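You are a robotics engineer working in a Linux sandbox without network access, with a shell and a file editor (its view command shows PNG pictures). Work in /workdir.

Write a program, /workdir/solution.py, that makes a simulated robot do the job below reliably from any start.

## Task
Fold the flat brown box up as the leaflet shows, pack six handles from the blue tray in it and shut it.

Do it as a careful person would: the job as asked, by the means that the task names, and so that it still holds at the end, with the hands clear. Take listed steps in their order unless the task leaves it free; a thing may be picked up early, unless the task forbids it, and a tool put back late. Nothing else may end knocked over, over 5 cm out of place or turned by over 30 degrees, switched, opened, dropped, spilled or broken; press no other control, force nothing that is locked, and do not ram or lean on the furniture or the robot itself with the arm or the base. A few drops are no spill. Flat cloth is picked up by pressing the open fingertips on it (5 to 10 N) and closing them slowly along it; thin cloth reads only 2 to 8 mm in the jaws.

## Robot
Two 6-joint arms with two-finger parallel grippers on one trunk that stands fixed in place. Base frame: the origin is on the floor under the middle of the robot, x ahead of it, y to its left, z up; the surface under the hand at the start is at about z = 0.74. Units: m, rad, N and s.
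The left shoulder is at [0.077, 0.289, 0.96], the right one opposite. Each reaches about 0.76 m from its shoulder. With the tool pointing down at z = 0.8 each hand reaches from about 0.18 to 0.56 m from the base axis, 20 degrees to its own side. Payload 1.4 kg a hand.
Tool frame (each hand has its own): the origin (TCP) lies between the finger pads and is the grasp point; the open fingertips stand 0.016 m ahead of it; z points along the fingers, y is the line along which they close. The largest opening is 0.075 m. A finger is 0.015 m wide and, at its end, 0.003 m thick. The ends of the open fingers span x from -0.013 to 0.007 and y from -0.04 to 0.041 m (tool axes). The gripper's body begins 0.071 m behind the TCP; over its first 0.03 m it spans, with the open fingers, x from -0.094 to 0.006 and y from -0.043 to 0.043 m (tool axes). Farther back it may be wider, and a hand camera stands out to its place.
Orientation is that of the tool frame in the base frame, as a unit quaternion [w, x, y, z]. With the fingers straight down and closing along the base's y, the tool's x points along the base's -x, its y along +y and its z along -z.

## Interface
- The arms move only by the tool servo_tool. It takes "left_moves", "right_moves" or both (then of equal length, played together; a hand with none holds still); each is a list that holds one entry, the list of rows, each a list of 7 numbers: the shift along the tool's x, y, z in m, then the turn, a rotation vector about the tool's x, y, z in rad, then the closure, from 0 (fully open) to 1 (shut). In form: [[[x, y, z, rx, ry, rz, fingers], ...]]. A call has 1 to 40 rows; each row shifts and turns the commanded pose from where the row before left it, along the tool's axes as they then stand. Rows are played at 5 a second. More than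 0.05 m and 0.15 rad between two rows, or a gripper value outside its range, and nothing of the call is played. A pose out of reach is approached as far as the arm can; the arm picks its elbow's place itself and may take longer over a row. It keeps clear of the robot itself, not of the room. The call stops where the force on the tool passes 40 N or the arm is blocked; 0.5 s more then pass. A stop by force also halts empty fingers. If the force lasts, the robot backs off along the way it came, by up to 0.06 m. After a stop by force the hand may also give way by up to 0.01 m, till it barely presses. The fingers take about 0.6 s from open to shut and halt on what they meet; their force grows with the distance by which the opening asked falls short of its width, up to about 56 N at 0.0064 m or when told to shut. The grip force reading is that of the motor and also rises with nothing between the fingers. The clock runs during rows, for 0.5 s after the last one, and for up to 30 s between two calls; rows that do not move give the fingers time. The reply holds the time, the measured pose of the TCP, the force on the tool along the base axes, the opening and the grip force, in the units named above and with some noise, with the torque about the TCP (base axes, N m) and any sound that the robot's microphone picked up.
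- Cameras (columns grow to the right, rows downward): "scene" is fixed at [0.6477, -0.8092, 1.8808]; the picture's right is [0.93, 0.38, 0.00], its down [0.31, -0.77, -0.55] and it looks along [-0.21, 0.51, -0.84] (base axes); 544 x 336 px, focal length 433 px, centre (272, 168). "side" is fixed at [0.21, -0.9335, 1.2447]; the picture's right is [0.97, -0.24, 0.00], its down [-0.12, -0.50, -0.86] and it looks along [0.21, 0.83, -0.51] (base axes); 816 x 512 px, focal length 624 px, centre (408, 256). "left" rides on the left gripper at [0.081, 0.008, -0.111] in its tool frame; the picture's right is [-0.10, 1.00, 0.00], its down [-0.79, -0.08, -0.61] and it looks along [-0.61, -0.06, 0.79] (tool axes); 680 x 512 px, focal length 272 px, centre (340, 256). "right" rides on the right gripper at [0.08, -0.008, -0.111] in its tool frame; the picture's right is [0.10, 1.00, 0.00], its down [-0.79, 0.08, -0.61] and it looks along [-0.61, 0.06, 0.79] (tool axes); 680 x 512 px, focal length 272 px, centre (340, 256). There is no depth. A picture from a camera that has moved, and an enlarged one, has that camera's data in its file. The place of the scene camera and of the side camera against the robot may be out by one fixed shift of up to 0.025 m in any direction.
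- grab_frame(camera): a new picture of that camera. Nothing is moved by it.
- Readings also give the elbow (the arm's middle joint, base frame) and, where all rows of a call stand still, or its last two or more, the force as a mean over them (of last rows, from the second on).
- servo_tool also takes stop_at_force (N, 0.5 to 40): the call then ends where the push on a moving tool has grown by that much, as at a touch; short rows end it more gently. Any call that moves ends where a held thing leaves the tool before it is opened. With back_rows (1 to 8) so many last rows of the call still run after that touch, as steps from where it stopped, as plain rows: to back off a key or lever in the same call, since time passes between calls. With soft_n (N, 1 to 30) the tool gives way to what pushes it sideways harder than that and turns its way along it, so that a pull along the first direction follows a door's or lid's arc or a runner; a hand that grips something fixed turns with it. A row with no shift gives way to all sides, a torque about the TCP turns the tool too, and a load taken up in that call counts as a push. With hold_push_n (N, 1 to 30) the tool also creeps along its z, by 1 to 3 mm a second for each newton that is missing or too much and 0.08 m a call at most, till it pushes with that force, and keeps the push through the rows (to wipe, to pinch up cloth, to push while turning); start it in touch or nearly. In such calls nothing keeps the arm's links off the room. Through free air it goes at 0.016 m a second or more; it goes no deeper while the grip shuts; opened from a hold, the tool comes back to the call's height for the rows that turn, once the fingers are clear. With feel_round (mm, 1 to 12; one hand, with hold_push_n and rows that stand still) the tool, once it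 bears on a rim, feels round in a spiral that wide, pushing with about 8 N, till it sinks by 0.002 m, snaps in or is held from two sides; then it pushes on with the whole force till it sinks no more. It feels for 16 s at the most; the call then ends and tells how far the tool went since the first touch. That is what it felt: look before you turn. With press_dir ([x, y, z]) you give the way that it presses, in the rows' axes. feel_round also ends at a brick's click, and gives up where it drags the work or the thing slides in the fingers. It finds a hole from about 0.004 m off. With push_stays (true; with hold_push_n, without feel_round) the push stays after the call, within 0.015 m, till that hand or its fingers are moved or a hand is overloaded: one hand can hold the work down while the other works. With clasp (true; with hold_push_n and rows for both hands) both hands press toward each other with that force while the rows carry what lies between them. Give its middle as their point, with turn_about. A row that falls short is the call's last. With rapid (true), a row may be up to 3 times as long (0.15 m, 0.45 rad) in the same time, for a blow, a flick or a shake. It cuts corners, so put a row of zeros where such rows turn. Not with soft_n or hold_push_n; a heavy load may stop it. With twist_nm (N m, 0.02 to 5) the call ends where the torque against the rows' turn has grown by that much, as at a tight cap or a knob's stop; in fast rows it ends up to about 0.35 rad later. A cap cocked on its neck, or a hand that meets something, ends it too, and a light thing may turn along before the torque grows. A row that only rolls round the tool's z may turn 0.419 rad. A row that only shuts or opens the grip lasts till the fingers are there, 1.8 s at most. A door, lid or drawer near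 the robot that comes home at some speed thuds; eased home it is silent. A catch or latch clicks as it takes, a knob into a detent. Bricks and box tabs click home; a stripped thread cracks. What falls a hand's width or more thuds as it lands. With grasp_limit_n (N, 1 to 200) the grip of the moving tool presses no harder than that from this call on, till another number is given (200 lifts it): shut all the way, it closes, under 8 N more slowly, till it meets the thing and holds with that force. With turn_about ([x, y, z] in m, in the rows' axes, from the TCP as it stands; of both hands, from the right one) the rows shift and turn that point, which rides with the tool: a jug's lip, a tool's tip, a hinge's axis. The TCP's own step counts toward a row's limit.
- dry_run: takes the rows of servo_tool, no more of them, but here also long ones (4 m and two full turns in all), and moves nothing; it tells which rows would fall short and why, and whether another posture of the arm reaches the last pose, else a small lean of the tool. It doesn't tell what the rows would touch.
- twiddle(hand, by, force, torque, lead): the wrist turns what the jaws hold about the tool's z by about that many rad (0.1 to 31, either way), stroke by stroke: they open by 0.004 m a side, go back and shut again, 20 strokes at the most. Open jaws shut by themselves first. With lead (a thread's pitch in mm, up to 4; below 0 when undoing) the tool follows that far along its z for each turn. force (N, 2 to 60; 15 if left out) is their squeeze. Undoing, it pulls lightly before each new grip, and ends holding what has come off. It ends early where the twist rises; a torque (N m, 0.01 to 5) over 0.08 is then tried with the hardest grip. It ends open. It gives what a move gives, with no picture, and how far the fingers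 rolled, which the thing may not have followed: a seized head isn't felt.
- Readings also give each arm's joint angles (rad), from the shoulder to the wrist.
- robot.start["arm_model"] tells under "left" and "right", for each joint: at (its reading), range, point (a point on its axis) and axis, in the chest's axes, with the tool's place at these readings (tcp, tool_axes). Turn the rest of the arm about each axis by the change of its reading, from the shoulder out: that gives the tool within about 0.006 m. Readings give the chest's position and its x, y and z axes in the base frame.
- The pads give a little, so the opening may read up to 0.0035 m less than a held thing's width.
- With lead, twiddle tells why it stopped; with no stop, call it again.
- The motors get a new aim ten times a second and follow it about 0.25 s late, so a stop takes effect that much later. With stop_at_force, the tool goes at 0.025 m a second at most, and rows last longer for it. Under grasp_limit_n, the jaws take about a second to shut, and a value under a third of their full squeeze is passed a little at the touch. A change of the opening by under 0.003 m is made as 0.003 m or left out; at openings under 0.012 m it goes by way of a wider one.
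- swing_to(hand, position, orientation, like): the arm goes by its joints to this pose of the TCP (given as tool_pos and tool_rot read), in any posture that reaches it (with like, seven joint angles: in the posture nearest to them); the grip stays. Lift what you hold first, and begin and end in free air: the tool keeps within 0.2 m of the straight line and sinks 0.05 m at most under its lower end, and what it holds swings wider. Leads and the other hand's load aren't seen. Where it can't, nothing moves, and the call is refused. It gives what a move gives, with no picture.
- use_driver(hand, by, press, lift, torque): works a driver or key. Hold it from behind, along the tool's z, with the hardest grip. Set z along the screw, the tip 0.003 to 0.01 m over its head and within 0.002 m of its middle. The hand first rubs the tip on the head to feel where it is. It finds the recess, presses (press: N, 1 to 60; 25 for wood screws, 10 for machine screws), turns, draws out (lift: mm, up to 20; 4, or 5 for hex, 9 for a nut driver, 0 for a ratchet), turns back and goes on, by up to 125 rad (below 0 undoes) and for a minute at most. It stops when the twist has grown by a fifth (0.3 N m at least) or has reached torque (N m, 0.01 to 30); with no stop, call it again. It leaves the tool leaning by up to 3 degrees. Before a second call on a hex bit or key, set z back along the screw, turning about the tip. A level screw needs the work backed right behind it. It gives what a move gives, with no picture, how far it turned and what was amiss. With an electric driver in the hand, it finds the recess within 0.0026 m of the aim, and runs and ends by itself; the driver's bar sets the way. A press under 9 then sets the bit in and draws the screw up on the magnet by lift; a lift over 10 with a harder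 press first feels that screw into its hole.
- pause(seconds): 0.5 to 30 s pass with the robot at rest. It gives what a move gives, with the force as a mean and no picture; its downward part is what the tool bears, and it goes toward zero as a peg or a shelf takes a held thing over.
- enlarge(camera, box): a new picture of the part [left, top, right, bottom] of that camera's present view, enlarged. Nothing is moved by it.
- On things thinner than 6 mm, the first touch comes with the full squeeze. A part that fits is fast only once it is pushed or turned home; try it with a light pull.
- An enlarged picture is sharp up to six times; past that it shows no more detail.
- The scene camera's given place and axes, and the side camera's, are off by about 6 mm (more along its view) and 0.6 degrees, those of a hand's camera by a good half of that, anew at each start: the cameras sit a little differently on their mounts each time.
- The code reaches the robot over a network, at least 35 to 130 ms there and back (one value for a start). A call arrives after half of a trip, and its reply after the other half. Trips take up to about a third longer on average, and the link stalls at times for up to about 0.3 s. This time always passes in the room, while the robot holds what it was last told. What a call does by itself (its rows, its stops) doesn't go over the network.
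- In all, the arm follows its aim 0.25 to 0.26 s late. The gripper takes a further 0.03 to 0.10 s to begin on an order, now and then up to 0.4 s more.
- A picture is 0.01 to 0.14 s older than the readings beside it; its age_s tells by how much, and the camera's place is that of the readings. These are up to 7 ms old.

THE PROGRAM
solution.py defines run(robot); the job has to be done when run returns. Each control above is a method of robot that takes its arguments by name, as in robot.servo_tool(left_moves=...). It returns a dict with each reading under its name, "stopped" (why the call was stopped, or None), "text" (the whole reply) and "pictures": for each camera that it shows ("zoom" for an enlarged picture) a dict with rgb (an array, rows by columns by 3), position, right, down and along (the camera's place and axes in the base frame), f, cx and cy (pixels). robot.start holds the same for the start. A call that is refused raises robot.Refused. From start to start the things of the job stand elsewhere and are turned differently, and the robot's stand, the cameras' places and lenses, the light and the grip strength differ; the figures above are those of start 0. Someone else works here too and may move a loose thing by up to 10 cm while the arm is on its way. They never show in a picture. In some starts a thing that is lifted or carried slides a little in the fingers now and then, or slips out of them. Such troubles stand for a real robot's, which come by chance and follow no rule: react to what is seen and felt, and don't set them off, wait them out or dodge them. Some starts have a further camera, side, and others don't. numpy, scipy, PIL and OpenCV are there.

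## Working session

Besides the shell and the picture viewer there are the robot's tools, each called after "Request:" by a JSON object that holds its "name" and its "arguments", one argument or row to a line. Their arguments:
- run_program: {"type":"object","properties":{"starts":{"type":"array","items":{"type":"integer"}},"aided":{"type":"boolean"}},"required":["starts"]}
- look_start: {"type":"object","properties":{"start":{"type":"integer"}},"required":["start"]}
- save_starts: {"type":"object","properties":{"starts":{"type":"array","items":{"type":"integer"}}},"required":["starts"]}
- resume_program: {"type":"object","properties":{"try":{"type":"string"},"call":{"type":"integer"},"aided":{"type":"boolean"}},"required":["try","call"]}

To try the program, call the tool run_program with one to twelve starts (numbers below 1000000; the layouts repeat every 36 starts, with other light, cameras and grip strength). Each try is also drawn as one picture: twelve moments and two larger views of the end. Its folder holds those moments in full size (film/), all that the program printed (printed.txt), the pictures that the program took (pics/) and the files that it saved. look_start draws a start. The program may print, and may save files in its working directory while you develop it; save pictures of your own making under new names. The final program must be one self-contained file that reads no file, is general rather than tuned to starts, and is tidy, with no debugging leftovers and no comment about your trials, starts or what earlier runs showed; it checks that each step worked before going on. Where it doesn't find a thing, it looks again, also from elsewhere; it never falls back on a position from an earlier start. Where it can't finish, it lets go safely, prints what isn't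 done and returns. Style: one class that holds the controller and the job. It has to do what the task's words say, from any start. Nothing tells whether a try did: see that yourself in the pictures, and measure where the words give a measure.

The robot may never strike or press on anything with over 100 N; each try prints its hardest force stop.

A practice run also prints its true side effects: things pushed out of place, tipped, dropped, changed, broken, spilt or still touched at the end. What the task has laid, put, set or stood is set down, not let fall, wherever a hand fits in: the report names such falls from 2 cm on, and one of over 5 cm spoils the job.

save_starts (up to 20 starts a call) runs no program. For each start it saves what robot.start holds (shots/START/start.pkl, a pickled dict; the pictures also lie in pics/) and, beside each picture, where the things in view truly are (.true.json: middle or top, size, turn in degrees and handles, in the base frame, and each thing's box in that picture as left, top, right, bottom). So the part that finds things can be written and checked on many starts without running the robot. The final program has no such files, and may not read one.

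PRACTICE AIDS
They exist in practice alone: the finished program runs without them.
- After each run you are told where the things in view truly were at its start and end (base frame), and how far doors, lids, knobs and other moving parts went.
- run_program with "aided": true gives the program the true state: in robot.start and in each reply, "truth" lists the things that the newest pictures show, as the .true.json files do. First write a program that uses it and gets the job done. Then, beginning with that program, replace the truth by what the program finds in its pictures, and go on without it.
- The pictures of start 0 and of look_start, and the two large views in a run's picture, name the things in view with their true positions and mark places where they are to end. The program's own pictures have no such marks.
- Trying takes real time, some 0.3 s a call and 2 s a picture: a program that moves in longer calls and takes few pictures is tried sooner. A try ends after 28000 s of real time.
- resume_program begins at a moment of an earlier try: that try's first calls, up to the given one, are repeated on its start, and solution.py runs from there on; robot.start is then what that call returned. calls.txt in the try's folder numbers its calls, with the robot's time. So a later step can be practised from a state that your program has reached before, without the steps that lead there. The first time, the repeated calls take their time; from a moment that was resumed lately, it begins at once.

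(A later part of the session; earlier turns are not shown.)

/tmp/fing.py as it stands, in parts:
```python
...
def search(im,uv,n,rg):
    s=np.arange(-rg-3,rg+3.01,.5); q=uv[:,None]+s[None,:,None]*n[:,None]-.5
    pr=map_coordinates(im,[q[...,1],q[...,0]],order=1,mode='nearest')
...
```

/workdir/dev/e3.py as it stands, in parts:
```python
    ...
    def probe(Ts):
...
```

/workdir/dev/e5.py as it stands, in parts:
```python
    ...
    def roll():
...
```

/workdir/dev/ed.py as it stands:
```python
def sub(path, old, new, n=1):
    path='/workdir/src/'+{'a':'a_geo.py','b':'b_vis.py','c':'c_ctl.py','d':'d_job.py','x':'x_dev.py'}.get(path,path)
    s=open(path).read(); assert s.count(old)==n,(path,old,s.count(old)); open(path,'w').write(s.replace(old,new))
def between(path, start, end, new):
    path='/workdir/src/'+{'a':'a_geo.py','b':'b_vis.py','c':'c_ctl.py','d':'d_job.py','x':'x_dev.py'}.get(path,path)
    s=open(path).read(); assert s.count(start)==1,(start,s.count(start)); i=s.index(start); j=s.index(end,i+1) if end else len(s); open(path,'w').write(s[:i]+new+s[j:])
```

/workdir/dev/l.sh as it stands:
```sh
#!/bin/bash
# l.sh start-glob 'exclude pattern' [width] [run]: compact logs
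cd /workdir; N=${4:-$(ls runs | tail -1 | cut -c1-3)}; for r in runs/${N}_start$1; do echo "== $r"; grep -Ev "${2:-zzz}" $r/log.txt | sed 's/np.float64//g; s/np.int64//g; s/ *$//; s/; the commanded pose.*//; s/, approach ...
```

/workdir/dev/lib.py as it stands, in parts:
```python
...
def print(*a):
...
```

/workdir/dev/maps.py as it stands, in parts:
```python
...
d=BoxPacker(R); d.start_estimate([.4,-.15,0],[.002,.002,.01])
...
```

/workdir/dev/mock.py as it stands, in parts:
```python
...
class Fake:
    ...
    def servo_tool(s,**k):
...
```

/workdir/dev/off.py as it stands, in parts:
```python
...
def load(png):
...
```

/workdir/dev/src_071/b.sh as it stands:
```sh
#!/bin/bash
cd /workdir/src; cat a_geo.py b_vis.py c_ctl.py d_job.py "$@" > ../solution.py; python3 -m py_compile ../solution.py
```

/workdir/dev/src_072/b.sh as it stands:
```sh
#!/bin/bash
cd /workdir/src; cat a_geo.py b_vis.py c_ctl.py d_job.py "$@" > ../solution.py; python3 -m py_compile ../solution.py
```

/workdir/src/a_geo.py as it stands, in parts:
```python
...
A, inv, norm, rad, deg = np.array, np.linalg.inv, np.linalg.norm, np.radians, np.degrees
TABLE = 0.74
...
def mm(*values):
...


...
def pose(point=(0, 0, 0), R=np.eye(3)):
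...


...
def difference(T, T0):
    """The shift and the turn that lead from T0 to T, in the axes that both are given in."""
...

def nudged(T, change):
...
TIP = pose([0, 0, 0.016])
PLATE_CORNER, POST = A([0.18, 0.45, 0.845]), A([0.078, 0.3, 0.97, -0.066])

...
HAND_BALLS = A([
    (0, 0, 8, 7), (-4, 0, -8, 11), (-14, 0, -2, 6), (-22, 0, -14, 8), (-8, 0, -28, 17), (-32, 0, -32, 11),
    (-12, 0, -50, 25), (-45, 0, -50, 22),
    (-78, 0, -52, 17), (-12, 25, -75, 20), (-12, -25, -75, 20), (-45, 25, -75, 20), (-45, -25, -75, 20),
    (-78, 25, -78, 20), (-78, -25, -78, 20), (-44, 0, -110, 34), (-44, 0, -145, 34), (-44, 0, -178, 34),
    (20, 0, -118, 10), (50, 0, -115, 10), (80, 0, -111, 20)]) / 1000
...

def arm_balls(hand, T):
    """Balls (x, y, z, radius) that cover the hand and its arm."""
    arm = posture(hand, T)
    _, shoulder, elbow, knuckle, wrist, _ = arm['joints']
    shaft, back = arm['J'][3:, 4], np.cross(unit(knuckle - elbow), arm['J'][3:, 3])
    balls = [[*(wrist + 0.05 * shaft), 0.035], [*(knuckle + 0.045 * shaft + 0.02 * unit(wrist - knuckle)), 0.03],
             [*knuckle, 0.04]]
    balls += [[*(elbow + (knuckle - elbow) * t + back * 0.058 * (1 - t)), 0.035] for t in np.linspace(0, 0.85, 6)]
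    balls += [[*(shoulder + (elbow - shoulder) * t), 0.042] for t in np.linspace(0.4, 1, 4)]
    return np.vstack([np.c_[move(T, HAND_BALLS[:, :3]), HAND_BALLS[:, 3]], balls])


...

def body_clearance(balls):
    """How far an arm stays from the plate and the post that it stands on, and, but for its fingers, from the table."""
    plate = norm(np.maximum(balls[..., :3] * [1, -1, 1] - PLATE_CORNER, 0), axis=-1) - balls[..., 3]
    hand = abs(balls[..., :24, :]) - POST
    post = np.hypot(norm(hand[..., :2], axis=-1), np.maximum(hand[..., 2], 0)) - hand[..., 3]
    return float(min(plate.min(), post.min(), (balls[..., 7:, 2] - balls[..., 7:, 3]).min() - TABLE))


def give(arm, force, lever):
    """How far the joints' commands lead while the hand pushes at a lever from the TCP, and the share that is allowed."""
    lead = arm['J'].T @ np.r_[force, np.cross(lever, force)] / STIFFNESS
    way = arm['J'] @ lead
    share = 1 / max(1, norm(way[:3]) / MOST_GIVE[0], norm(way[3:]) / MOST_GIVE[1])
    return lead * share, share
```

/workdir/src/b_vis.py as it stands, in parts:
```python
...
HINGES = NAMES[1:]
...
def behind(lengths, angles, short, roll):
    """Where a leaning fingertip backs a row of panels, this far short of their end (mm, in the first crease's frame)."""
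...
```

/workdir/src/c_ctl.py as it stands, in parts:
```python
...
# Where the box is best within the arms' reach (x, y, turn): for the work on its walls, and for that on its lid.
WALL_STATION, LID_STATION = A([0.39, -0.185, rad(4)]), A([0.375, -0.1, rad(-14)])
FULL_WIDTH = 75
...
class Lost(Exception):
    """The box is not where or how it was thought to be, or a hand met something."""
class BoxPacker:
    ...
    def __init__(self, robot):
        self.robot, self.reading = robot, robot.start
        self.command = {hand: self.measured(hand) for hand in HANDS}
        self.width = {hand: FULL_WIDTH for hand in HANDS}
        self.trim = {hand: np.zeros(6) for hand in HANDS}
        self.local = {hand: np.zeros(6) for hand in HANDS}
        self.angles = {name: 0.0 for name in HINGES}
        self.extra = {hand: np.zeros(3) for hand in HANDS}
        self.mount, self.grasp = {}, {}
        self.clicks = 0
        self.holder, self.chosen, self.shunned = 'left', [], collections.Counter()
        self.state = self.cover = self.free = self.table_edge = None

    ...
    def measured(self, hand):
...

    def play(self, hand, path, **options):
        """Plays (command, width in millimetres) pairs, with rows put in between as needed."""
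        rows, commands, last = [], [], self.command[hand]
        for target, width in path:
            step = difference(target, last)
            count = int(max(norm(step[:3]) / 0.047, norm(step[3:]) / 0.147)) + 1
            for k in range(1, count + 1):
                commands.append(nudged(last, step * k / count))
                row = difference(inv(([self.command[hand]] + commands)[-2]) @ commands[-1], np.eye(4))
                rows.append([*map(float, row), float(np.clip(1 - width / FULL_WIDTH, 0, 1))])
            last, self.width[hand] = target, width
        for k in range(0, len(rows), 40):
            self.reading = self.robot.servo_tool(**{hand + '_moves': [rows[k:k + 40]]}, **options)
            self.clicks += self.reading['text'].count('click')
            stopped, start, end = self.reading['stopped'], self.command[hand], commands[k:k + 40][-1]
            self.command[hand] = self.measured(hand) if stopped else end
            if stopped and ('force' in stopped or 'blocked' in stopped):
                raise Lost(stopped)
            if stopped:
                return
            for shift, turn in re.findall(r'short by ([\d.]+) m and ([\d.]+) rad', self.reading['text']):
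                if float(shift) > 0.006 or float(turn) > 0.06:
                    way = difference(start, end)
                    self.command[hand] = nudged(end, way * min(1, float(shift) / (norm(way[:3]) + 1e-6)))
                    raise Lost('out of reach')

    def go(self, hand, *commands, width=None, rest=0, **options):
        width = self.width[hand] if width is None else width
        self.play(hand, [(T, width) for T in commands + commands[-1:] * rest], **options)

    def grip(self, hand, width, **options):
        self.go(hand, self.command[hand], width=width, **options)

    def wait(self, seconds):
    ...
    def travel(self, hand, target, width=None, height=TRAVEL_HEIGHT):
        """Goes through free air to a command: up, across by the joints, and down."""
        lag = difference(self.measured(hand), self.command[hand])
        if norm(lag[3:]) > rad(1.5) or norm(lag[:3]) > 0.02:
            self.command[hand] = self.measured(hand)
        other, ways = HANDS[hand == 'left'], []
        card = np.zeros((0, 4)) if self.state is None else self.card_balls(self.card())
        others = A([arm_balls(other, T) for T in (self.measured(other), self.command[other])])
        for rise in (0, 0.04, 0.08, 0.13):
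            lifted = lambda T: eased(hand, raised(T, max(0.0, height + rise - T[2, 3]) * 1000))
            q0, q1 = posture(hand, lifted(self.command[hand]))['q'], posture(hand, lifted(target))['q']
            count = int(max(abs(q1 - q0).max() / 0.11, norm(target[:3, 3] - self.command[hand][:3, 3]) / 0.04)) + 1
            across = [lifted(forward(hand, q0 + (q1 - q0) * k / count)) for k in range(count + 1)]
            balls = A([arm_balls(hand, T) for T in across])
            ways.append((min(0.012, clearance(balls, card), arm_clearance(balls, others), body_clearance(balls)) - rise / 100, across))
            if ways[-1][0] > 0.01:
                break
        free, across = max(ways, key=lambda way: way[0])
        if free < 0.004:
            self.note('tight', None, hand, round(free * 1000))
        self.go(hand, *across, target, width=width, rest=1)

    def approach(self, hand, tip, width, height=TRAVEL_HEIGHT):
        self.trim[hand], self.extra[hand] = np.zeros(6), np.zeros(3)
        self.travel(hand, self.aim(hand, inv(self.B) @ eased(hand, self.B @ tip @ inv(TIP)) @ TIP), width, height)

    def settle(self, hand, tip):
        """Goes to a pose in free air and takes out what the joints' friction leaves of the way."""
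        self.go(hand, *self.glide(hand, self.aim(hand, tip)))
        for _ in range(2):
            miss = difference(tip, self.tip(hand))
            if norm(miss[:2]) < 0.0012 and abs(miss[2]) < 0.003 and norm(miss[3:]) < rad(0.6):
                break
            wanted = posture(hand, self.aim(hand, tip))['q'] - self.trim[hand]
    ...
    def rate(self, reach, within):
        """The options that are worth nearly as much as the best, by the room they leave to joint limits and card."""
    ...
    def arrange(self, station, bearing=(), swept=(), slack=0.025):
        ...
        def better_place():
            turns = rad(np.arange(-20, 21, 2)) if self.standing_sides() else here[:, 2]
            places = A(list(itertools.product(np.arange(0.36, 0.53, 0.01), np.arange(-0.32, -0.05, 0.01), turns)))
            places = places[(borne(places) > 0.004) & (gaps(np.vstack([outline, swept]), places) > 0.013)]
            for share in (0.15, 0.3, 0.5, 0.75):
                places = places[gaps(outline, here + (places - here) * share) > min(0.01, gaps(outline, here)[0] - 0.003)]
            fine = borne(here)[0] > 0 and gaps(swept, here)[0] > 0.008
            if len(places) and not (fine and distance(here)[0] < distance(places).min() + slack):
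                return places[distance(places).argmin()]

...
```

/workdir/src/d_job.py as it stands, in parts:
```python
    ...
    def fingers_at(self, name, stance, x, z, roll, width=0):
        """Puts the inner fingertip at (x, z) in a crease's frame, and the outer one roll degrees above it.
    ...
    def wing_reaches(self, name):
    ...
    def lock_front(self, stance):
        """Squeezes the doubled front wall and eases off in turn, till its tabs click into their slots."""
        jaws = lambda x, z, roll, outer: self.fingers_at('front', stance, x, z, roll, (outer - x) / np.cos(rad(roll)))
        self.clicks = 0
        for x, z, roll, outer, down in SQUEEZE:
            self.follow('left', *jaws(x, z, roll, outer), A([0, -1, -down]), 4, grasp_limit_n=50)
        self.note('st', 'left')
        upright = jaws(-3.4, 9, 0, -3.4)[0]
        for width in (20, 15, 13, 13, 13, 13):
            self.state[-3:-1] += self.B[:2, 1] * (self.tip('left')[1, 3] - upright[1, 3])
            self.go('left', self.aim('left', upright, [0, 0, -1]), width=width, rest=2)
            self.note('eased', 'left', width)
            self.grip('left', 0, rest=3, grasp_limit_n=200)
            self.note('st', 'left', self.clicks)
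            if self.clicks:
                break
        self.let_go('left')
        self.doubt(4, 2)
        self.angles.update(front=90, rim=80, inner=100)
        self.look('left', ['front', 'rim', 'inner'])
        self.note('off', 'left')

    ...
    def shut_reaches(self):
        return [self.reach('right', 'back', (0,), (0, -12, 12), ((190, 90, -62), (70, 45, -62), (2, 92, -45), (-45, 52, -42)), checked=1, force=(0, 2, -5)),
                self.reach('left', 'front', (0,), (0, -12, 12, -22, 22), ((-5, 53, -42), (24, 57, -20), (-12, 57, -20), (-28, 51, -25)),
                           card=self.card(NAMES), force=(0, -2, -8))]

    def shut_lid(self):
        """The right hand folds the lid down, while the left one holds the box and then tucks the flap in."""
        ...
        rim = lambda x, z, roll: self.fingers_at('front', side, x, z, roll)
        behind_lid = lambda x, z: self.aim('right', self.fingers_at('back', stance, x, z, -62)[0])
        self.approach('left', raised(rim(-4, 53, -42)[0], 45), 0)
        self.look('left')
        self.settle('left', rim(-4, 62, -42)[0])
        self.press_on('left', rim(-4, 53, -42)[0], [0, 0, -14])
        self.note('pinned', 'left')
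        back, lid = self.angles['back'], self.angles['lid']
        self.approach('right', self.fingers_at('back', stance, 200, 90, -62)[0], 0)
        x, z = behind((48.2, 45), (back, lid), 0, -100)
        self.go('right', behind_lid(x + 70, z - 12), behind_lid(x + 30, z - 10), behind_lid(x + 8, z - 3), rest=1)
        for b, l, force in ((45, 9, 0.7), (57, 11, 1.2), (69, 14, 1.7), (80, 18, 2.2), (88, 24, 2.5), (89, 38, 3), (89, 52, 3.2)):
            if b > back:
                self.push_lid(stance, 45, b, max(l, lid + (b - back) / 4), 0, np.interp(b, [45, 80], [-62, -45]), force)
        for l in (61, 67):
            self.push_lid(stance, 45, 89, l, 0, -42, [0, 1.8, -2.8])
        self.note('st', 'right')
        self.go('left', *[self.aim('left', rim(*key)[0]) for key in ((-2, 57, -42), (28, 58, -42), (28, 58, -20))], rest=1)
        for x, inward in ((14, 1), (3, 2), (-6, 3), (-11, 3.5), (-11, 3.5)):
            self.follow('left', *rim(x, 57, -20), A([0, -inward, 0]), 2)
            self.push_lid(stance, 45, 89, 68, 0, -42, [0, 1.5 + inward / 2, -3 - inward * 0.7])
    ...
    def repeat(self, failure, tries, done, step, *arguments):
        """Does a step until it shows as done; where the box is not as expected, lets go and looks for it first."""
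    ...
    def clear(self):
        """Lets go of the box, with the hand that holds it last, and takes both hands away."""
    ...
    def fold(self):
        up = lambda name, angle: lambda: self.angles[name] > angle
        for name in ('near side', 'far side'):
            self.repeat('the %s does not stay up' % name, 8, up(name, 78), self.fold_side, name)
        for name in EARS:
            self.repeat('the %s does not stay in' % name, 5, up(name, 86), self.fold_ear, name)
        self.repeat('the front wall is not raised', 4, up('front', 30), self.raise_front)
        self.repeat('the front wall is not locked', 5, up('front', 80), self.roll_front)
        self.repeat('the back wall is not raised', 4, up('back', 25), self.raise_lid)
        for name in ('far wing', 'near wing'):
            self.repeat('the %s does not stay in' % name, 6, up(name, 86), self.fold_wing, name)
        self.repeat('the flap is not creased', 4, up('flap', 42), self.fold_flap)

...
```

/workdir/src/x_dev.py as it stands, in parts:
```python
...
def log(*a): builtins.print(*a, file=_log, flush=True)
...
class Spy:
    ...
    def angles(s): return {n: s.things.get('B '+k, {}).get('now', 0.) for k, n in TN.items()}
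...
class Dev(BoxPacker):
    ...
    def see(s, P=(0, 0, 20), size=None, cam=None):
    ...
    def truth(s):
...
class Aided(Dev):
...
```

```bash
cd /workdir; export OMP_NUM_THREADS=1; cat > /tmp/w3.py <<'E'
import sys; a=sys.argv; sys.argv=['x']; __name__='m'
exec(open('/workdir/dev/maps.py').read())
def best(name,now):
    d.angles={n:0. for n in HINGES}|S|E|F|Lr|{name:now}
    return d.rate(d.wing_reaches(name)[0],0)[0]
for lid in eval(a[1]):
 Lr=dict(back=39,lid=lid)
 for y in(-100,-150):
  for yaw in(-20,-28):
    line=[]
    for x in(400,430):
        d.state[-3:]=[x/1000,y/1000,rad(yaw)]; s=''
        for n in('far wing','near wing'):
            now=0
            for k in range(4):
                c=best(n,now); s+='%3d(%2.0f%s) '%(c.option[2],min(c.room,.4)*100,'!%d'%(-c.free*1000) if c.free<-.004 else ''); now=0.64*(c.option[2]-13)
                if now>86: break
            s+='/ '
        line.append('%-58s'%s)
    print(lid,y,'%3d'%yaw,'| '.join(line),flush=True)
E
(python3 /tmp/w3.py "(10,17)" > /tmp/a.txt & python3 /tmp/w3.py "(24,31)" > /tmp/b.txt; wait); cat /tmp/a.txt /tmp/b.txt; python3 dev/maps.py 'roll lid flap shut' '[(375,-100,-14),(400,-100,-20),(415,-100,-24),(415,-140,-24)]' | cut -c1-150
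```

```text
10 -100 -20 120(25) 151(29) / 157( 4!18) /                            | 120(27) 151(24) /  90(13) 151(35!4) /                     
10 -100 -28 130(32) 151(32!4) / 151( 7!7) /                           | 130(25) 151(30!4) / 151(20!4) /                           
10 -150 -20 110(23) 151(11) / 120(24!22) 151(39!4) /                  | 110(26) 151(10) / 120(27!16) 151(34!4) /                  
10 -150 -28 110(31) 151(24) / 100(11!31) 151(27) /                    | 120(25) 151(28) / 157( 4!17) /                            
17 -100 -20 120(27) 151(12!4) / 151(10) /                             | 120(28) 151(13!4) / 151(14!4) /                           
17 -100 -28 130(27) 151(29!4) / 151(21) /                             | 130(28) 151(21!4) / 151(24!4) /                           
17 -150 -20 110(27) 151(12) / 110(36!16) 151(38!4) /                  | 110(27) 140(17) 151(10) / 100(27!8) 151(32!4) /           
17 -150 -28 120(24) 151(26) / 157(13!15) /                            | 120(27) 151(10!4) / 151( 9) /                             
24 -100 -20 120(36) 151(15!4) / 151(24!4) /                           | 120(36) 140(21) 151(24) / 151(24!4) /                     
24 -100 -28 130(36) 151(17!4) / 151(26!4) /                           | 130(35) 151(20!4) / 151(26!4) /                           
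24 -150 -20 110(33) 140(22) 151(13) /  80(20) 151(33!4) /             | 120(25) 140(20) 151(10) / 151(17!4) /                     
24 -150 -28 120(35) 151(20!4) / 151(10) /                             | 120(36) 151(14!4) / 151(25!4) /                           
31 -100 -20 130(27) 151(21!4) / 151(24!4) /                           | 130(26) 151(18!4) / 151(22!4) /                           
31 -100 -28 130(40) 151(26!4) / 151(27!4) /                           | 130(40) 151(19!4) / 151(26!4) /                           
31 -150 -20 120(29) 140( 9) 151(15) / 151(21!4) /                     | 120(23) 140(11) 151(11) / 151(22!4) /                     
31 -150 -28 130(26) 151(19!4) / 151(24!4) /                           | 130(27) 151(21!4) / 151(23!4) /                           
roll (375, -100, -14) 0.41 apart 23 | (10, 1, 0) room 0.58 free 30 share 1.00 | ('near side', 0, 1, -20) room 0.66 free 2 share 1.00 0.2s
roll (400, -100, -20) 0.39 apart 21 | (10, 1, 0) room 0.27 free 30 share 1.00 | ('near side', 0, 1, -20) room 0.78 free 2 share 1.00 0.2s
roll (415, -100, -24) 0.31 apart 34 | (10, 1, -12) room 0.51 free 52 share 1.00 | ('near side', 22, 1, -20) room 0.77 free 10 share 1.00 0.2s
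roll (415, -140, -24) 0.31 apart 33 | (10, 1, -12) room 0.33 free 52 share 1.00 | ('near side', 22, 1, -20) room 0.66 free 10 share 1.00 0.2s
lid (375, -100, -14) 0.46 apart 99 | (0, -1, 0) room 0.46 free 13 share 1.00 | ('front', 0, 1, -12) room 0.51 free 38 share 1.00 0.1s
lid (400, -100, -20) 0.38 apart 97 | (0, -1, -12) room 0.30 free 16 share 1.00 | ('front', 0, 1, -12) room 0.33 free 38 share 1.00 0.0s
lid (415, -100, -24) 0.29 apart 101 | (0, -1, -12) room 0.42 free -2 share 1.00 | ('front', 0, 1, -24) room 0.61 free 37 share 1.00 0.1s
lid (415, -140, -24) 0.41 apart 103 | (0, -1, 0) room 0.45 free 13 share 1.00 | ('front', 0, 1, -24) room 0.39 free 37 share 0.99 0.0s
flap (375, -100, -14) 0.41 apart 34 | (((0, -284), -1, 78), 0, 100) room 0.34 free 15 share 1.00 | ((0, 15), (-15, 20), 180) room 0.76 free 2 share 1.
flap (400, -100, -20) 0.42 apart 25 | (((0, -284), -1, 90), 0, 100) room 0.22 free 16 share 1.00 | ((-25, 15), (0, 23), 90) room 0.48 free 11 share 1.
flap (415, -100, -24) 0.41 apart 39 | (((0, -284), -1, 78), 0, 100) room 0.35 free 15 share 1.00 | ((0, 15), (-15, 20), 180) room 0.40 free 2 share 1.
flap (415, -140, -24) 0.41 apart 42 | (((0, -284), -1, 78), 0, 100) room 0.43 free 15 share 1.00 | ((-25, 15), (-15, 20), 180) room 0.38 free 2 share 
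shut (375, -100, -14) 0.50 apart 81 | (0, -1, 0) room 0.26 free 24 share 1.00 | (0, 1, 0) room 0.45 free 72 share 1.00 0.0s
shut (400, -100, -20) 0.42 apart 81 | (0, -1, 0) room 0.40 free 19 share 1.00 | (0, 1, -12) room 0.57 free 78 share 1.00 0.0s
shut (415, -100, -24) 0.42 apart 81 | (0, -1, 0) room 0.46 free 17 share 1.00 | (0, 1, -12) room 0.39 free 78 share 1.00 0.0s
shut (415, -140, -24) 0.38 apart 81 | (0, -1, 0) room 0.33 free 17 share 1.00 | (0, 1, -12) room 0.21 free 78 share 1.00 0.0s
```

```bash
cd /workdir; ls runs/057*/ runs/058*/ | head -30; cut -c1-200 runs/057*/log.txt | tail -40; grep -l "back=" runs/05[0-9]*/log.txt
```

```text
runs/057_start5/:
calls.txt
film
film.png
log.txt
pics
printed.txt
solution.py

runs/058_start0/:
calls.txt
ck_101.pkl
ck_112.pkl
ck_139.pkl
ck_166.pkl
ck_22.pkl
ck_30.pkl
ck_39.pkl
ck_48.pkl
ck_58.pkl
ck_67.pkl
ck_92.pkl
film
film.png
log.txt
look_0003.pkl
look_0005.pkl
look_0007.pkl
look_0010.pkl
look_0012.pkl
follow  r t998 [-0.2  1.1 -1.2] [-2.  1.  4.] [2 -38 65|2 -38 65] F 0 -0 1 gap 0.0 g 0 
x       l t1000 [-6 77 76|-6 77 76] F -6 1 0 gap 0.0 g 38 
unpress box 397 -121 -7 t0 back=90 lid=66 flap=90 fbe=91? nbe=91 fw=92 nw=94
follow  l t1001 [ 0.3 -0.7 -0.1] [ 3. -1.  1.] [-3 65 81|-3 65 81] F 3 0 -0 gap 0.0 g 38 
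nudge box 397 -121 -7 t0 back=90 lid=66 flap=96 fbe=91? nbe=91 fw=92 nw=94
follow  l t1002 [ 0.3 -1.9 -0.4] [-0. -2. -1.] [0 59 83|0 59 83] F -1 2 0 gap 0.0 g 39 
nudge box 397 -121 -7 t0 back=90 lid=66 flap=108 fbe=91? nbe=91 fw=92 nw=94
follow  r t1003 [-0.2  1.1 -3.4] [-1.  1. -2.] [1 -38 65|1 -38 65] F -1 -3 4 gap 0.0 g 0 
follow  l t1004 [ 0.3 -1.8 -0.8] [-0.  0. -1.] [0 59 74|0 59 74] F 1 1 1 gap 0.0 g 39 
down box 397 -121 -7 t0 back=90 lid=70 flap=110 fbe=91? nbe=91 fw=92 nw=94
follow  l t1005 [ 0.2 -1.2 -0.5] [ 1.  3. -0.] [-1 60 64|-1 60 64] F -0 1 0 gap 0.0 g 39 
down box 397 -122 -7 t0 back=89 lid=71 flap=108 fbe=91? nbe=91 fw=92 nw=94
follow  l t1006 [ 0.3 -0.8 -0.3] [ 2.  2. -0.] [-2 62 57|-2 62 57] F -2 -0 0 gap 0.0 g 38 
down box 397 -122 -7 t0 back=89 lid=71 flap=106 fbe=91? nbe=91 fw=92 nw=94
follow  r t1008 [-0.2  1.4 -5. ] [-1.  1. -2.] [1 -37 59|1 -37 59] F -1 -1 5 gap 0.0 g 0 
box 397 -122 -7 t0 back=89 lid=78 flap=107 fbe=91? nbe=91 fw=92? nw=94
box 397 -122 -7 t0 back=89 lid=79 flap=96 fbe=91? nbe=91 fw=92 nw=94
follow  r t1010 [-0.3  1.2 -5.4] [-1.  1.  1.] [1 -35 50|1 -35 50] F -1 -1 4 gap 0.0 g 0 
90 box 397 -122 -7 t0 back=90 lid=92 flap=96? fbe=91? nbe=91 fw=92? nw=94
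follow  r t1011 [-0.3  1.1 -5. ] [-1.  1.  1.] [1 -34 50|1 -34 50] F 1 -1 6 gap 0.0 g 0 
90 box 397 -122 -7 t0 back=90 lid=92 flap=96? fbe=91? nbe=91 fw=92? nw=94
SAVED closing call 609 t 1011.2
pressed box 397 -122 -7 t0 back=90 lid=92 flap=91 fbe=91? nbe=91 fw=92? nw=94
x       l t1014 [-3 55 42|-3 55 42] F 1 -1 10 gap 0.0 g 38 
held box 397 -122 -7 t0 back=90? lid=92 flap=91 fbe=91? nbe=91? fw=92 nw=94
SAVED pressed call 614 t 1026.6
54 box 397 -122 -7 t0 back=87? lid=92 flap=90 fbe=91? nbe=91? fw=92 nw=94
60 box 397 -122 -7 t0 back=87? lid=90 flap=90 fbe=91? nbe=91? fw=92 nw=94
70 box 397 -122 -7 t0 back=87 lid=88 flap=90 fbe=91? nbe=91? fw=92 nw=94
85 box 397 -122 -7 t0 back=86 lid=82 flap=92 fbe=91? nbe=91? fw=92 nw=94
110 box 397 -122 -7 t0 back=85 lid=72 flap=90 fbe=91? nbe=89 fw=92 nw=94
later box 397 -122 -7 t0 back=85 lid=72 flap=90 fbe=91? nbe=89 fw=92 nw=94
runs/050_start5/log.txt
runs/051_start5/log.txt
runs/052_start5/log.txt
runs/053_start5/log.txt
runs/054_start5/log.txt
runs/055_start5/log.txt
runs/056_start5/log.txt
runs/057_start5/log.txt
```

```bash
cd /workdir; export OMP_NUM_THREADS=1; python3 - <<'E'
import sys; sys.path.insert(0,'/workdir/dev')
from ed import *
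sub('c','A([0.375, -0.1, rad(-14)])','A([0.41, -0.11, rad(-26)])')
sub('c','np.arange(-20, 21, 2)','np.arange(-30, 21, 2)')
sub('d','for width in (20, 15, 13, 13, 13, 13):','for width in (20, 15, *[13] * 10):')
E
cat > src/e6.py <<'E'
@guard
def run(robot):
    d = Aided(robot); d.shots = ('st', 'over'); d.quiet = ('planted', 'shut')
    up = lambda name, angle: lambda: d.angles[name] > angle
    for name in ('far wing', 'near wing'):
        d.repeat('wing', 4, up(name, 72), d.fold_wing, name)
    d.repeat('the flap is not creased', 4, up('flap', 42), d.fold_flap)
    d.shut_lid(); d.clear(); d.wait(5); d.see(); log('END', d.truth())
E
echo "/workdir/runs/073_start11/ck_366.pkl" > dev/resume.txt; bash src/b.sh x_dev.py e6.py
```

```text
(no output)
```

Request:
{"name": "resume_program", "arguments": {
  "try": "073_start11",
  "call": 366,
  "aided": true
}}

```text
start 11: the program ran to its end; ended at 866 s after 136 calls; force stops 0; side effects: none; picture: runs/075_start11/film.png
truly, at the start (base frame, m): flat brown box middle [0.354, -0.103, 0.741], turned -177.0 degrees; handle middle [0.352, 0.262, 0.757], turned -110.0 degrees; flat brown box inside top [0.354, -0.104, 0.743], turned -177.0 degrees; handle middle [0.507, 0.193, 0.757], turned -106.0 degrees; handle middle [0.478, 0.127, 0.757], turned -116.0 degrees; handle middle [0.4, 0.162, 0.757], turned -109.0 degrees; handle middle [0.323, 0.196, 0.757], turned -120.0 degrees; handle middle [0.43, 0.227, 0.757], turned -117.0 degrees; flat brown box right front ear middle [0.238, -0.006, 0.741], turned to -0.0 degrees (shut 90.0, open 0.0); flat brown box front wall middle [0.348, -0.002, 0.741], turned to -0.0 degrees (shut 90.0, open 0.0); flat brown box wall top middle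 [0.347, 0.025, 0.741], turned to -0.0 degrees (shut 90.0, open 0.0); flat brown box inner wall middle [0.345, 0.052, 0.741], turned to 0.0 degrees (shut 90.0, open 0.0); flat brown box right side middle [0.244, -0.109, 0.741], turned to 0.0 degrees (shut 90.0, open 0.0); flat brown box left front ear middle [0.459, 0.006, 0.741], turned to -0.0 degrees (shut 90.0, open 0.0); flat brown box right back ear middle [0.249, -0.209, 0.741], turned to 0.0 degrees (shut 90.0, open 0.0); flat brown box left side middle [0.465, -0.096, 0.741], turned to 0.0 degrees (shut 90.0, open 0.0)
truly, at the end (base frame, m): flat brown box middle [0.422, -0.079, 0.741], turned 154.0 degrees; handle middle [0.352, 0.262, 0.757], turned -110.0 degrees; flat brown box inside top [0.421, -0.08, 0.743], turned 154.0 degrees; handle middle [0.507, 0.193, 0.757], turned -106.0 degrees; handle middle [0.478, 0.127, 0.757], turned -116.0 degrees; handle middle [0.4, 0.162, 0.757], turned -109.0 degrees; handle middle [0.323, 0.196, 0.757], turned -120.0 degrees; handle middle [0.43, 0.227, 0.757], turned -117.0 degrees; flat brown box wall top middle [0.454, -0.012, 0.79], turned to 81.6 degrees (shut 90.0, open 0.0); flat brown box inner wall middle [0.452, -0.016, 0.767], turned to 97.4 degrees (shut 90.0, open 0.0); flat brown box front wall middle [0.455, -0.009, 0.766], turned to 89.5 degrees (shut 90.0, open 0.0); flat brown box right front ear middle [0.402, 0.013, 0.766], turned to 89.6 degrees (shut 90.0, open 0.0); flat brown box right side middle [0.344, -0.041, 0.766], turned to 89.3 degrees (shut 90.0, open 0.0); flat brown box left front ear middle [0.506, -0.038, 0.766], turned to 89.6 degrees (shut 90.0, open 0.0); flat brown box right back ear middle [0.336, -0.118, 0.766], turned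 to 90.5 degrees (shut 90.0, open 0.0); flat brown box left side middle [0.5, -0.116, 0.766], turned to 88.8 degrees (shut 90.0, open 0.0)
truly, parts that move: flat brown box right front ear turns from 90 (shut) to 0 (open) degrees: -0 at the start, -0 to 108 on the way, 89.6 at the end; flat brown box front wall turns from 90 (shut) to 0 (open) degrees: -0 at the start, -0 to 91.3 on the way, 89.5 at the end; flat brown box wall top turns from 90 (shut) to 0 (open) degrees: -0 at the start, -0 to 98.9 on the way, 81.6 at the end; flat brown box inner wall turns from 90 (shut) to 0 (open) degrees: 0 at the start, 0 to 108.6 on the way, 97.4 at the end; flat brown box right side turns from 90 (shut) to 0 (open) degrees: 0 at the start, 0 to 91.4 on the way, 89.3 at the end; flat brown box left front ear turns from 90 (shut) to 0 (open) degrees: -0 at the start, -0 to 99 on the way, 89.6 at the end; flat brown box right back ear turns from 90 (shut) to 0 (open) degrees: 0 at the start, 0 to 90.6 on the way, 90.5 at the end; flat brown box left side turns from 90 (shut) to 0 (open) degrees: 0 at the start, 0 to 91.6 on the way, 88.8 at the end
```

```bash
cd /workdir; bash dev/l.sh 11 'survey' 160
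```

```text
== runs/075_start11
   arrange  [ 377. -110.  -14.] [ 410. -110.  -26.]
   choose right ('near side', 0, 1, 0) room 0.78 free -5
hold    r #381 [-86 -0 21|-88 -0 21] F 1 1 1 gap 2.1 g 47
off     r #388 carried [ 410. -108.  -26.] [-72 -3 73|-102 -3 73] F 0 0 -0 gap 30.1 g 0 box 409 -108 -25 t0 front=90 rim=81 inner=98 back=39 lid=21 fs=89 ns=90 
   choose right (((107, -231), -1, 0), 0, 130) room 0.22 free -1 apart 74 share 1.00
   choose left ((-25, 35), (0, 12), 90) room 0.25 free 5 apart 74 share 1.00
pinned  l #395 [-25 34 2] F 2 -0 12
pinch   r #402 far wing [107 -171 119|107 -169 120] F 1 0 -0 gap 2.1 g 34
over    r #405 far wing [66 -154 131|64 -155 130] F 0 0 -0 gap 2.4 g 34 box 409 -108 -25 t0 back=36 flap=-4 fw=129
off     r #411 far wing [100 -173 166|76 -168 170] F 0 1 -1 gap 25.2 g 0 box 409 -108 -25 t0 flap=-1 fw=75
-- ck 411 real 72
   choose right (((-107, -231), -1, 30), 20, 151) room 0.20 free -4 apart 27 share 1.00
   choose left ((-25, 15), (0, 23), 90) room 0.33 free 11 apart 27 share 1.00
pinned  l #418 [-26 17 3] F 0 -0 12
pinch   r #423 near wing [-105 -170 120|-106 -172 119] F -0 -1 0 gap 2.4 g 34
over    r #426 near wing [-60 -170 125|-61 -168 126] F 0 -1 1 gap 2.4 g 34 box 408 -109 -26 t0 back=34 nw=149
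off     r #432 near wing [-71 -158 175|-97 -158 175] F -0 -0 0 gap 25.2 g 0 box 408 -109 -26 t0 nw=87
-- ck 432 real 116
   choose right (((0, -284), -1, 78), 0, 100) room 0.21 free 15 apart 18 share 1.00
   choose left ((-25, 15), (-28, 14), 180) room 0.92 free 5 apart 18 share 1.00
pinned  l #439 [-28 16 3] F 0 -0 13
   BAD LOOK 0.2609718924281309
pinch   r #444 flap [-0 -211 157|-0 -210 158] F -1 -0 -0 gap 2.4 g 34
over    r #447 flap [1 -219 125|1 -218 123] F -0 1 1 gap 2.4 g 35 box 409 -110 -26 t0 back=18 flap=98
off     r #453 flap [-10 -191 205|-10 -167 196] F 1 -1 -1 gap 25.2 g 0 box 409 -110 -26 t0 back=33 flap=56
-- ck 453 real 153
   choose right (0, -1, 0) room 0.46 free 17 apart 81 share 1.00
   choose left (0, 1, -12) room 0.35 free 63 apart 81 share 1.00
pinned  l #461 [-0 74 49] F 2 1 14
   NOTE 463 right hand out of reach: row 1 (row 1: the arm would meet the robot's body; short by 0.006 m and 0.0 rad)
follow  r #464 [0.  0.7 0.3] [  3.  96. -15.] [-3 -225 92] F 1 -1 0
follow  r #465 [ 0.3  4.9 -1.4] [ -0.  93. -19.] [0 -202 106] F 2 -2 -2
follow  r #466 [ 0.2  5.2 -2.1] [  0.  93. -20.] [-0 -181 111] F 3 -2 -1
follow  r #467 [ 0.1  5.5 -2.9] [ -2.  91. -19.] [2 -160 110] F 1 -1 -1
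follow  r #468 [ 0.   5.4 -3.6] [ -0.  93. -17.] [0 -149 106] F 0 -0 1
follow  r #469 [-0.   5.7 -4.1] [ -1.  93. -17.] [1 -144 103] F -0 -1 -0
follow  r #470 [-0.   5.3 -4.8] [  1.  95. -13.] [-1 -138 92] F 0 -0 1
follow  r #471 [-0.   5.1 -5.1] [  2.  95. -13.] [-2 -134 86] F -1 -2 1
follow  r #472 [-0.   5.  -5.2] [  1.  95. -14.] [-1 -132 84] F 0 -2 1
st      r #473 [-1 -132 84] F 0 -2 1  box 409 -110 -26 t0 back=42 lid=27
follow  l #475 [ 0. -1.  0.] [1. 6. 2.] [-1 84 56] F -1 1 -0
follow  r #476 [-0.   5.2 -6.1] [ 3. 96. -9.] [-3 -133 78] F 3 -0 -1
st      l #477 [-1 84 57] F -1 -1 0  box 414 -96 -26 t0 back=40 lid=24
follow  l #478 [-0.1 -1.3  0.5] [ 0.  7. -1.] [-0 72 60] F -0 2 -1
follow  r #479 [-0.   5.7 -6.7] [ 2. 97. -9.] [-2 -133 77] F 0 -0 1
st      l #480 [-0 72 60] F -1 0 -1  box 414 -95 -26 t0
follow  l #481 [-0.1 -1.7  0.5] [ 0. 11. -4.] [-0 60 62] F -2 0 0
follow  r #482 [-0.1  6.2 -7.4] [ 3. 97. -7.] [-3 -134 76] F -1 -0 -0
st      l #483 [-0 60 62] F -1 0 -0  box 416 -93 -26 t0 back=38
follow  l #484 [-0.1 -1.5  0.2] [ 0.  9. -4.] [-0 57 62] F -0 1 -0
follow  r #485 [-0.   6.5 -7.8] [ 3. 97. -7.] [-3 -134 76] F 1 -1 2
st      l #486 [-0 57 62] F -0 1 1  box 416 -93 -26 t0
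follow  l #487 [-0.  -1.5 -0. ] [ 1. 10. -3.] [-1 56 61] F 4 -0 -0
follow  r #488 [-0.   6.5 -7.8] [ 3. 97. -7.] [-3 -134 76] F -0 0 1
st      l #489 [-1 57 60] F 0 -0 -0  box 416 -93 -26 t0
follow  r #490 [ -0.    5.2 -10.3] [  7. 108.   7.] [-7 -141 54] F 0 -0 0
st      r #491 [-7 -141 54] F 0 -0 0  box 422 -79 -26 t0 back=35 lid=21
follow  r #492 [ -0.1   5.3 -13.2] [  9. 116.  15.] [-9 -148 37] F 0 -0 1
st      r #493 [-9 -148 37] F 0 -0 1  box 422 -79 -26 t0
follow  r #495 [ -0.1   3.4 -10.2] [ 10. 115.  12.] [-10 -147 39] F 1 0 -0
st      r #496 [-10 -147 39] F 1 0 -0  box 422 -79 -26 t0
   jump [13. 33. -0.]
Traceback (most recent call last):
  File "solution.py", line 1491, in run
    try: f(robot)
         ~^^^^^^^
  File "solution.py", line 1531, in run
    d.shut_lid(); d.clear(); d.wait(5); d.see(); log('END', d.truth())
    ~~~~~~~~~~^^
  File "solution.py", line 1306, in shut_lid
    self.look('left', ['back', 'lid', 'flap'])
    ~~~~~~~~~^^^^^^^^^^^^^^^^^^^^^^^^^^^^^^^^^
  File "solution.py", line 1503, in look
    if far > 0.03: raise Lost
                   ^^^^^^^^^^
<run_path>.Lost
```

```bash
cd /workdir; grep -h "out of reach" runs/07[2-5]*/log.txt | cut -c1-260 | sort | uniq | head -20; grep -n "out of reach" -r runs/075_start11/calls.txt | head -3;  grep -rhi "falls short\|fell short" runs/*/log.txt | head -3
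```

```text
   NOTE 158 right hand out of reach, approached as far as the arm can: row 1 (row 1: joint 4 at its end (1 is at the shoulder); short by 0.009 m and 0.052 rad)
   NOTE 164 right hand out of reach, approached as far as the arm can: row 1 (row 1: joint 4 at its end (1 is at the shoulder); short by 0.004 m and 0.035 rad)
   NOTE 179 right hand out of reach, approached as far as the arm can: row 1 (row 1: joint 4 at its end (1 is at the shoulder); short by 0.009 m and 0.052 rad)
   NOTE 200 right hand out of reach, approached as far as the arm can: row 1 (row 1: joint 4 at its end (1 is at the shoulder); short by 0.009 m and 0.052 rad)
   NOTE 206 right hand out of reach, approached as far as the arm can: row 1 (row 1: joint 4 at its end (1 is at the shoulder); short by 0.007 m and 0.052 rad)
   NOTE 223 right hand out of reach, approached as far as the arm can: row 1 (row 1: joint 4 at its end (1 is at the shoulder); short by 0.008 m and 0.035 rad)
   NOTE 229 right hand out of reach, approached as far as the arm can: row 1 (row 1: joint 4 at its end (1 is at the shoulder); short by 0.008 m and 0.052 rad)
   NOTE 369 left hand out of reach, approached as far as the arm can: row 14 (row 14: the arm would meet the other arm; short by 0.013 m and 0.0 rad)
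   NOTE 371 left hand out of reach, approached as far as the arm can: row 2 (row 2: the arm would meet the other arm; short by 0.006 m and 0.0 rad)
   NOTE 381 right hand out of reach, approached as far as the arm can: row 11 (row 11: the arm would meet the other arm; short by 0.024 m and 0.035 rad)
   NOTE 392 right hand out of reach, approached as far as the arm can: row 3 (row 3: joint 4 at its end (1 is at the shoulder); short by 0.018 m and 0.0 rad)
   NOTE 441 right hand out of reach, approached as far as the arm can: row 17 (row 17: the arm would meet the robot's body; short by 0.013 m and 0.052 rad)
   NOTE 446 right hand out of reach, approached as far as the arm can: row 19 (row 19: the arm would meet the robot's body; short by 0.01 m and 0.122 rad)
   NOTE 451 right hand out of reach, approached as far as the arm can: row 22 (row 22: the arm would meet the robot's body; short by 0.007 m and 0.087 rad)
   NOTE 456 right hand out of reach, approached as far as the arm can: row 11 (row 11: the arm would meet the robot's body; short by 0.003 m and 0.017 rad)
   NOTE 463 right hand out of reach, approached as far as the arm can: row 1 (row 1: the arm would meet the robot's body; short by 0.006 m and 0.0 rad)
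   NOTE 464 right hand out of reach, approached as far as the arm can: row 1 (row 1: the arm would meet the robot's body; short by 0.011 m and 0.017 rad)
   NOTE 474 right hand out of reach, approached as far as the arm can: row 19 (row 19: the arm would meet the robot's body; short by 0.009 m and 0.105 rad)
   NOTE 479 right hand out of reach, approached as far as the arm can: row 11 (row 11: the arm would meet the robot's body; short by 0.005 m and 0.017 rad)
   NOTE 487 right hand out of reach, approached as far as the arm can: row 1 (row 1: the arm would meet the robot's body; short by 0.011 m and 0.017 rad)
```

```bash
cd /workdir; export OMP_NUM_THREADS=1; cat > /tmp/p2.py <<'E'
import pickle,re
exec(open('/workdir/src/a_geo.py').read())
from scipy.optimize import least_squares
o=pickle.load(open('/workdir/runs/074_start0/probe.pkl','rb'))
hit=[];free=[]
for path,t in o:
    m=re.search(r'row (\d+): the arm.*?short by ([\d.]+)',t)
    if not m: free.append(path[-1]); continue
    k=int(m.group(1))
    if k>1: hit.append(pose([min(float(m.group(2)),.012),0,0])@path[k])
hit=A(hit);free=A(free)
H=np.vstack([HAND_BALLS,mm((0,38,10,7),(0,-38,10,7),(-8,45,-28,12),(-8,-45,-28,12))])
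def parts(Ts,p):
    h=H.copy(); h[:,3]+=p[9:]; h[20,:3]+=p[6:9]
    c=np.einsum('nij,kj->nki',Ts[:,:3,:3],h[:,:3])+Ts[:,None,:3,3]
    plate=norm(np.maximum(c*[1,-1,1]-PLATE_CORNER-[p[4],0,p[5]],0),axis=-1)-h[:,3]
    c2=c-[p[0],-0.3+p[3],0]
    return plate,np.hypot(np.hypot(c2[...,0],c2[...,1]),np.maximum(c2[...,2]-p[1],0))-p[2]-h[:,3],c
def cl(T,p): a,c,_=parts(T,p); return np.minimum(a.min(-1),c.min(-1))
p0=np.r_[.075,.96,.06,0,0,0,np.zeros(3+len(H))]
r=least_squares(lambda p:np.r_[cl(hit,p),np.minimum(cl(free,p),0),p[6:]*0.3],p0,loss='soft_l1',f_scale=.005); p=r.x; print((p[:9]*1000).round(),(p[9:]*1000).round())
a,c,P=parts(hit,p); w=a.min(-1)<c.min(-1); e=cl(hit,p)*1000
print('plate',w.sum(),np.percentile(e[w],[0,5,25,50,75,95,100]).round(),'col',(~w).sum(),np.percentile(e[~w],[0,5,25,50,75,95,100]).round(),'free',np.sort(cl(free,p)*1000)[:8].round())
for i in np.flatnonzero(w)[np.argsort(e[w])][np.r_[0:10,-10:0]]:
    k=a[i].argmin(); print(round(e[i]),k,(P[i,k]*1000).round(),end='; ')
E
python3 /tmp/p2.py
```

```text
[ 57. 972.  79.  -2.  -2.  29.  10.  -7.  -7.] [ -7.  -8.  -5.  -0. -19.   0. -13.   0.  -0.  -2.   0.   3.   3.   3.
   3. -13. -22. -19. -21. -28. -21.  -7.  -7. -11. -11.]
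plate 117 [-15.  -6.  -1.   0.   1.   4.   7.] col 104 [-21. -18.  -5.   1.   5.  11.  21.] free [-9. -4. -2. -2. -1. -0.  0.  1.]
-15 9 [ 181. -139.  871.]; -10 10 [ 185. -421.  880.]; -7 9 [ 189. -228.  862.]; -6 14 [ 195. -282.  870.]; -6 9 [ 190. -184.  869.]; -6 14 [ 195. -451.  861.]; -6 10 [ 166. -465.  803.]; -5 10 [ 184. -412.  887.]; -5 9 [ 191. -344.  869.]; -5 13 [177. -75. 891.]; 4 9 [ 197. -412.  885.]; 4 9 [ 199. -361.  877.]; 4 21 [ 174. -300.  877.]; 4 13 [ 202. -246.  885.]; 4 9 [ 193. -213.  891.]; 4 14 [ 205. -451.  863.]; 5 9 [ 196. -357.  888.]; 5 9 [ 202. -262.  863.]; 6 24 [ 185. -341.  868.]; 7 20 [ 183. -256.  851.]; 
```

```bash
cd /workdir; export OMP_NUM_THREADS=1; python3 - <<'E'
import sys; sys.path.insert(0,'/workdir/dev')
from ed import *
between('a','def body_clearance','\n\ndef give','''def body_clearance(balls):
    """How far an arm stays from the plate and the post that it stands on, and, but for its fingers, from the table."""
    hand = abs(balls[..., :24, :] + BODY_MARGIN[:24])
    plate = norm(np.maximum(hand[..., :3] - PLATE_CORNER, 0), axis=-1) - hand[..., 3]
    post = np.hypot(norm(hand[..., :2] - POST[:2], axis=-1), np.maximum(hand[..., 2] - POST[2], 0)) - POST[3] - hand[..., 3]
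    return float(min(plate.min(), post.min(), (balls[..., 7:, 2] - balls[..., 7:, 3]).min() - TABLE))
''')
sub('a','PLATE_CORNER, POST = A([0.18, 0.45, 0.845]), A([0.078, 0.3, 0.97, -0.066])','PLATE_CORNER, POST = A([0.178, 0.46, 0.873]), A([0.057, 0.3, 0.972, 0.084])')
sub('a','''

def arm_balls''','''BODY_MARGIN = np.repeat(mm(-5, 2, -15, -9, -18, -5), (7, 8, 3, 2, 1, 3))[:, None] * [0, 0, 0, 1]


def arm_balls''')
sub('a','BODY_MARGIN[:24])','BODY_MARGIN)')
between('c','    def play(self','    def go(self','''    def play(self, hand, path, **options):
        """Plays (command, width in millimetres) pairs, with rows put in between as needed."""
        steps, last, misses = [], self.command[hand], 0
        for target, width in path:
            step = difference(target, last)
            count = int(max(norm(step[:3]) / 0.04, norm(step[3:]) / 0.14)) + 1
            steps += [(nudged(last, step * k / count), width) for k in range(1, count + 1)]
            last, self.width[hand] = target, width
        while steps:
            poses = [self.command[hand]] + [T for T, _ in steps[:40]]
            rows = [[*map(float, difference(inv(a) @ b, np.eye(4))), float(np.clip(1 - width / FULL_WIDTH, 0, 1))]
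                    for a, b, (_, width) in zip(poses, poses[1:], steps)]
            self.reading = self.robot.servo_tool(**{hand + '_moves': [rows]}, **options)
            self.clicks += self.reading['text'].count('click')
            stopped, short = self.reading['stopped'], re.search(r'\\(row (\\d+):.*short by ([\\d.]+) m and ([\\d.]+) rad', self.reading['text'])
            if stopped:
                self.command[hand] = self.measured(hand)
                if 'force' in stopped or 'blocked' in stopped:
                    raise Lost(stopped)
                return
            if not short:
                self.command[hand], steps = poses[-1], steps[40:]
                continue
            row, shift, turn = int(short[1]), float(short[2]), float(short[3])
            back = difference(poses[row - 1], poses[row])
            self.command[hand] = nudged(poses[row], back * min(1, max(shift / (norm(back[:3]) + 1e-6), turn / (norm(back[3:]) + 0.05))))
            self.adrift.add(hand)
            misses += 1
            if shift > 0.008 or turn > 0.06 or misses > 2:
                raise Lost('out of reach')
            return self.play(hand, steps[row:], **options) if len(steps) > row else None

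''')
sub('c',"""            misses += 1
            if shift > 0.008 or turn > 0.06 or misses > 2:""","""            if shift > 0.008 or turn > 0.06:""")
sub('c',"steps, last, misses = [], self.command[hand], 0","steps, last = [], self.command[hand]")
sub('c',"return self.play(hand, steps[row:], **options) if len(steps) > row else None","return self.play(hand, steps[row:], **options)")
sub('c',"        self.clicks = 0\n","        self.clicks, self.adrift = 0, set()\n")
sub('c',"""        self.go(hand, *across, target, width=width, rest=1)
""","""        self.go(hand, *across, target, width=width, rest=1)
        if hand in self.adrift:
            self.reset_command(hand, target)

    def reset_command(self, hand, target):
        \"\"\"After a row has fallen short, the command is not known exactly; a swing in free air sets it anew.\"\"\"
        try:
            self.reading = self.robot.swing_to(hand=hand, position=target[:3, 3].tolist(),
                                               orientation=np.roll(Rotation.from_matrix(target[:3, :3]).as_quat(), 1).tolist())
            self.adrift.discard(hand)
        except self.robot.Refused:
            pass
""")
sub('d',"""        self.approach('right', self.fingers_at('back', stance, 200, 90, -62)[0], 0)
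        x, z = behind((48.2, 45), (back, lid), 0, -100)
        self.go('right', behind_lid(x + 70, z - 12), behind_lid(x + 30, z - 10), behind_lid(x + 8, z - 3), rest=1)
""","""        x, z = behind((48.2, 45), (back, lid), 0, -100)
        self.approach('right', self.fingers_at('back', stance, x + 115, z + 45, -62)[0], 0)
        self.go('right', behind_lid(x + 70, z + 22), behind_lid(x + 30, z + 3), behind_lid(x + 8, z - 3), rest=1)
""")
sub('d',"((190, 90, -62), (70, 45, -62), (2, 92, -45)","((185, 105, -62), (75, 55, -62), (2, 92, -45)")
E
grep -n "swing_to" dev/src_old/*.py dev/src_064/*.py | head -4 | cut -c1-250
cat > src/e6.py <<'E'
@guard
def run(robot):
    d = Aided(robot); d.shots = ('st', 'over'); d.quiet = ('planted', 'shut')
    d.shut_lid(); d.clear(); d.wait(5); d.see(); log('END', d.truth())
E
echo "/workdir/runs/075_start11/ck_453.pkl" > dev/resume.txt; bash src/b.sh x_dev.py e6.py; python3 dev/maps.py 'near far raise' '[(390,-185,4),(370,-200,0)]' | cut -c1-150; python3 dev/maps.py 'roll lid flap shut' '[(410,-110,-26)]' | cut -c1-150
```

```text
near (390, -185, 4) 0.16 apart 25 | (0, -1, 0) room 0.27 free 38 share 1.00 | (((40), 84), (0, 23), 180) room 0.28 free 35 share 0.93 1.6s
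near (370, -200, 0) 0.11 apart 28 | (-20, -1, (-10)) room 0.25 free 23 share 1.00 | (((40), 84), (0, 23), 180) room 0.22 free 35 share 0.94 1.5s
far (390, -185, 4) 0.12 apart 25 | (-20, -1, (10)) room 0.47 free 46 share 1.00 | (((-40), 84), (0, 12), 225) room 0.38 free 30 share 1.00 1.7s
far (370, -200, 0) 0.12 apart 26 | (-20, -1, (10)) room 0.56 free 46 share 1.00 | (((-40), 84), (0, 12), 225) room 0.42 free 30 share 1.00 1.4s
raise (390, -185, 4) 0.50 apart 34 | (10, 1, 0) room 0.82 free 26 share 1.00 | ('near side', 0, -1, 0) room 0.28 free 16 share 1.00 0.3s
raise (370, -200, 0) 0.47 apart 59 | (10, 1, 0) room 0.77 free 26 share 1.00 | ('near side', 0, -1, -10) room 0.35 free 6 share 1.00 0.2s
roll (410, -110, -26) 0.31 apart 34 | (10, 1, -12) room 0.44 free 52 share 1.00 | ('near side', 22, 1, -20) room 0.74 free 10 share 1.00 0.1s
lid (410, -110, -26) 0.34 apart 100 | (0, -1, -12) room 0.43 free 3 share 1.00 | ('front', 0, 1, -24) room 0.58 free 37 share 1.00 0.0s
flap (410, -110, -26) 0.41 apart 39 | (((0, -284), -1, 78), 0, 100) room 0.35 free 15 share 1.00 | ((0, 15), (-15, 20), 180) room 0.35 free 2 share 1.
shut (410, -110, -26) 0.42 apart 81 | (0, -1, 0) room 0.46 free 22 share 1.00 | (0, 1, -12) room 0.34 free 78 share 1.00 0.1s
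```

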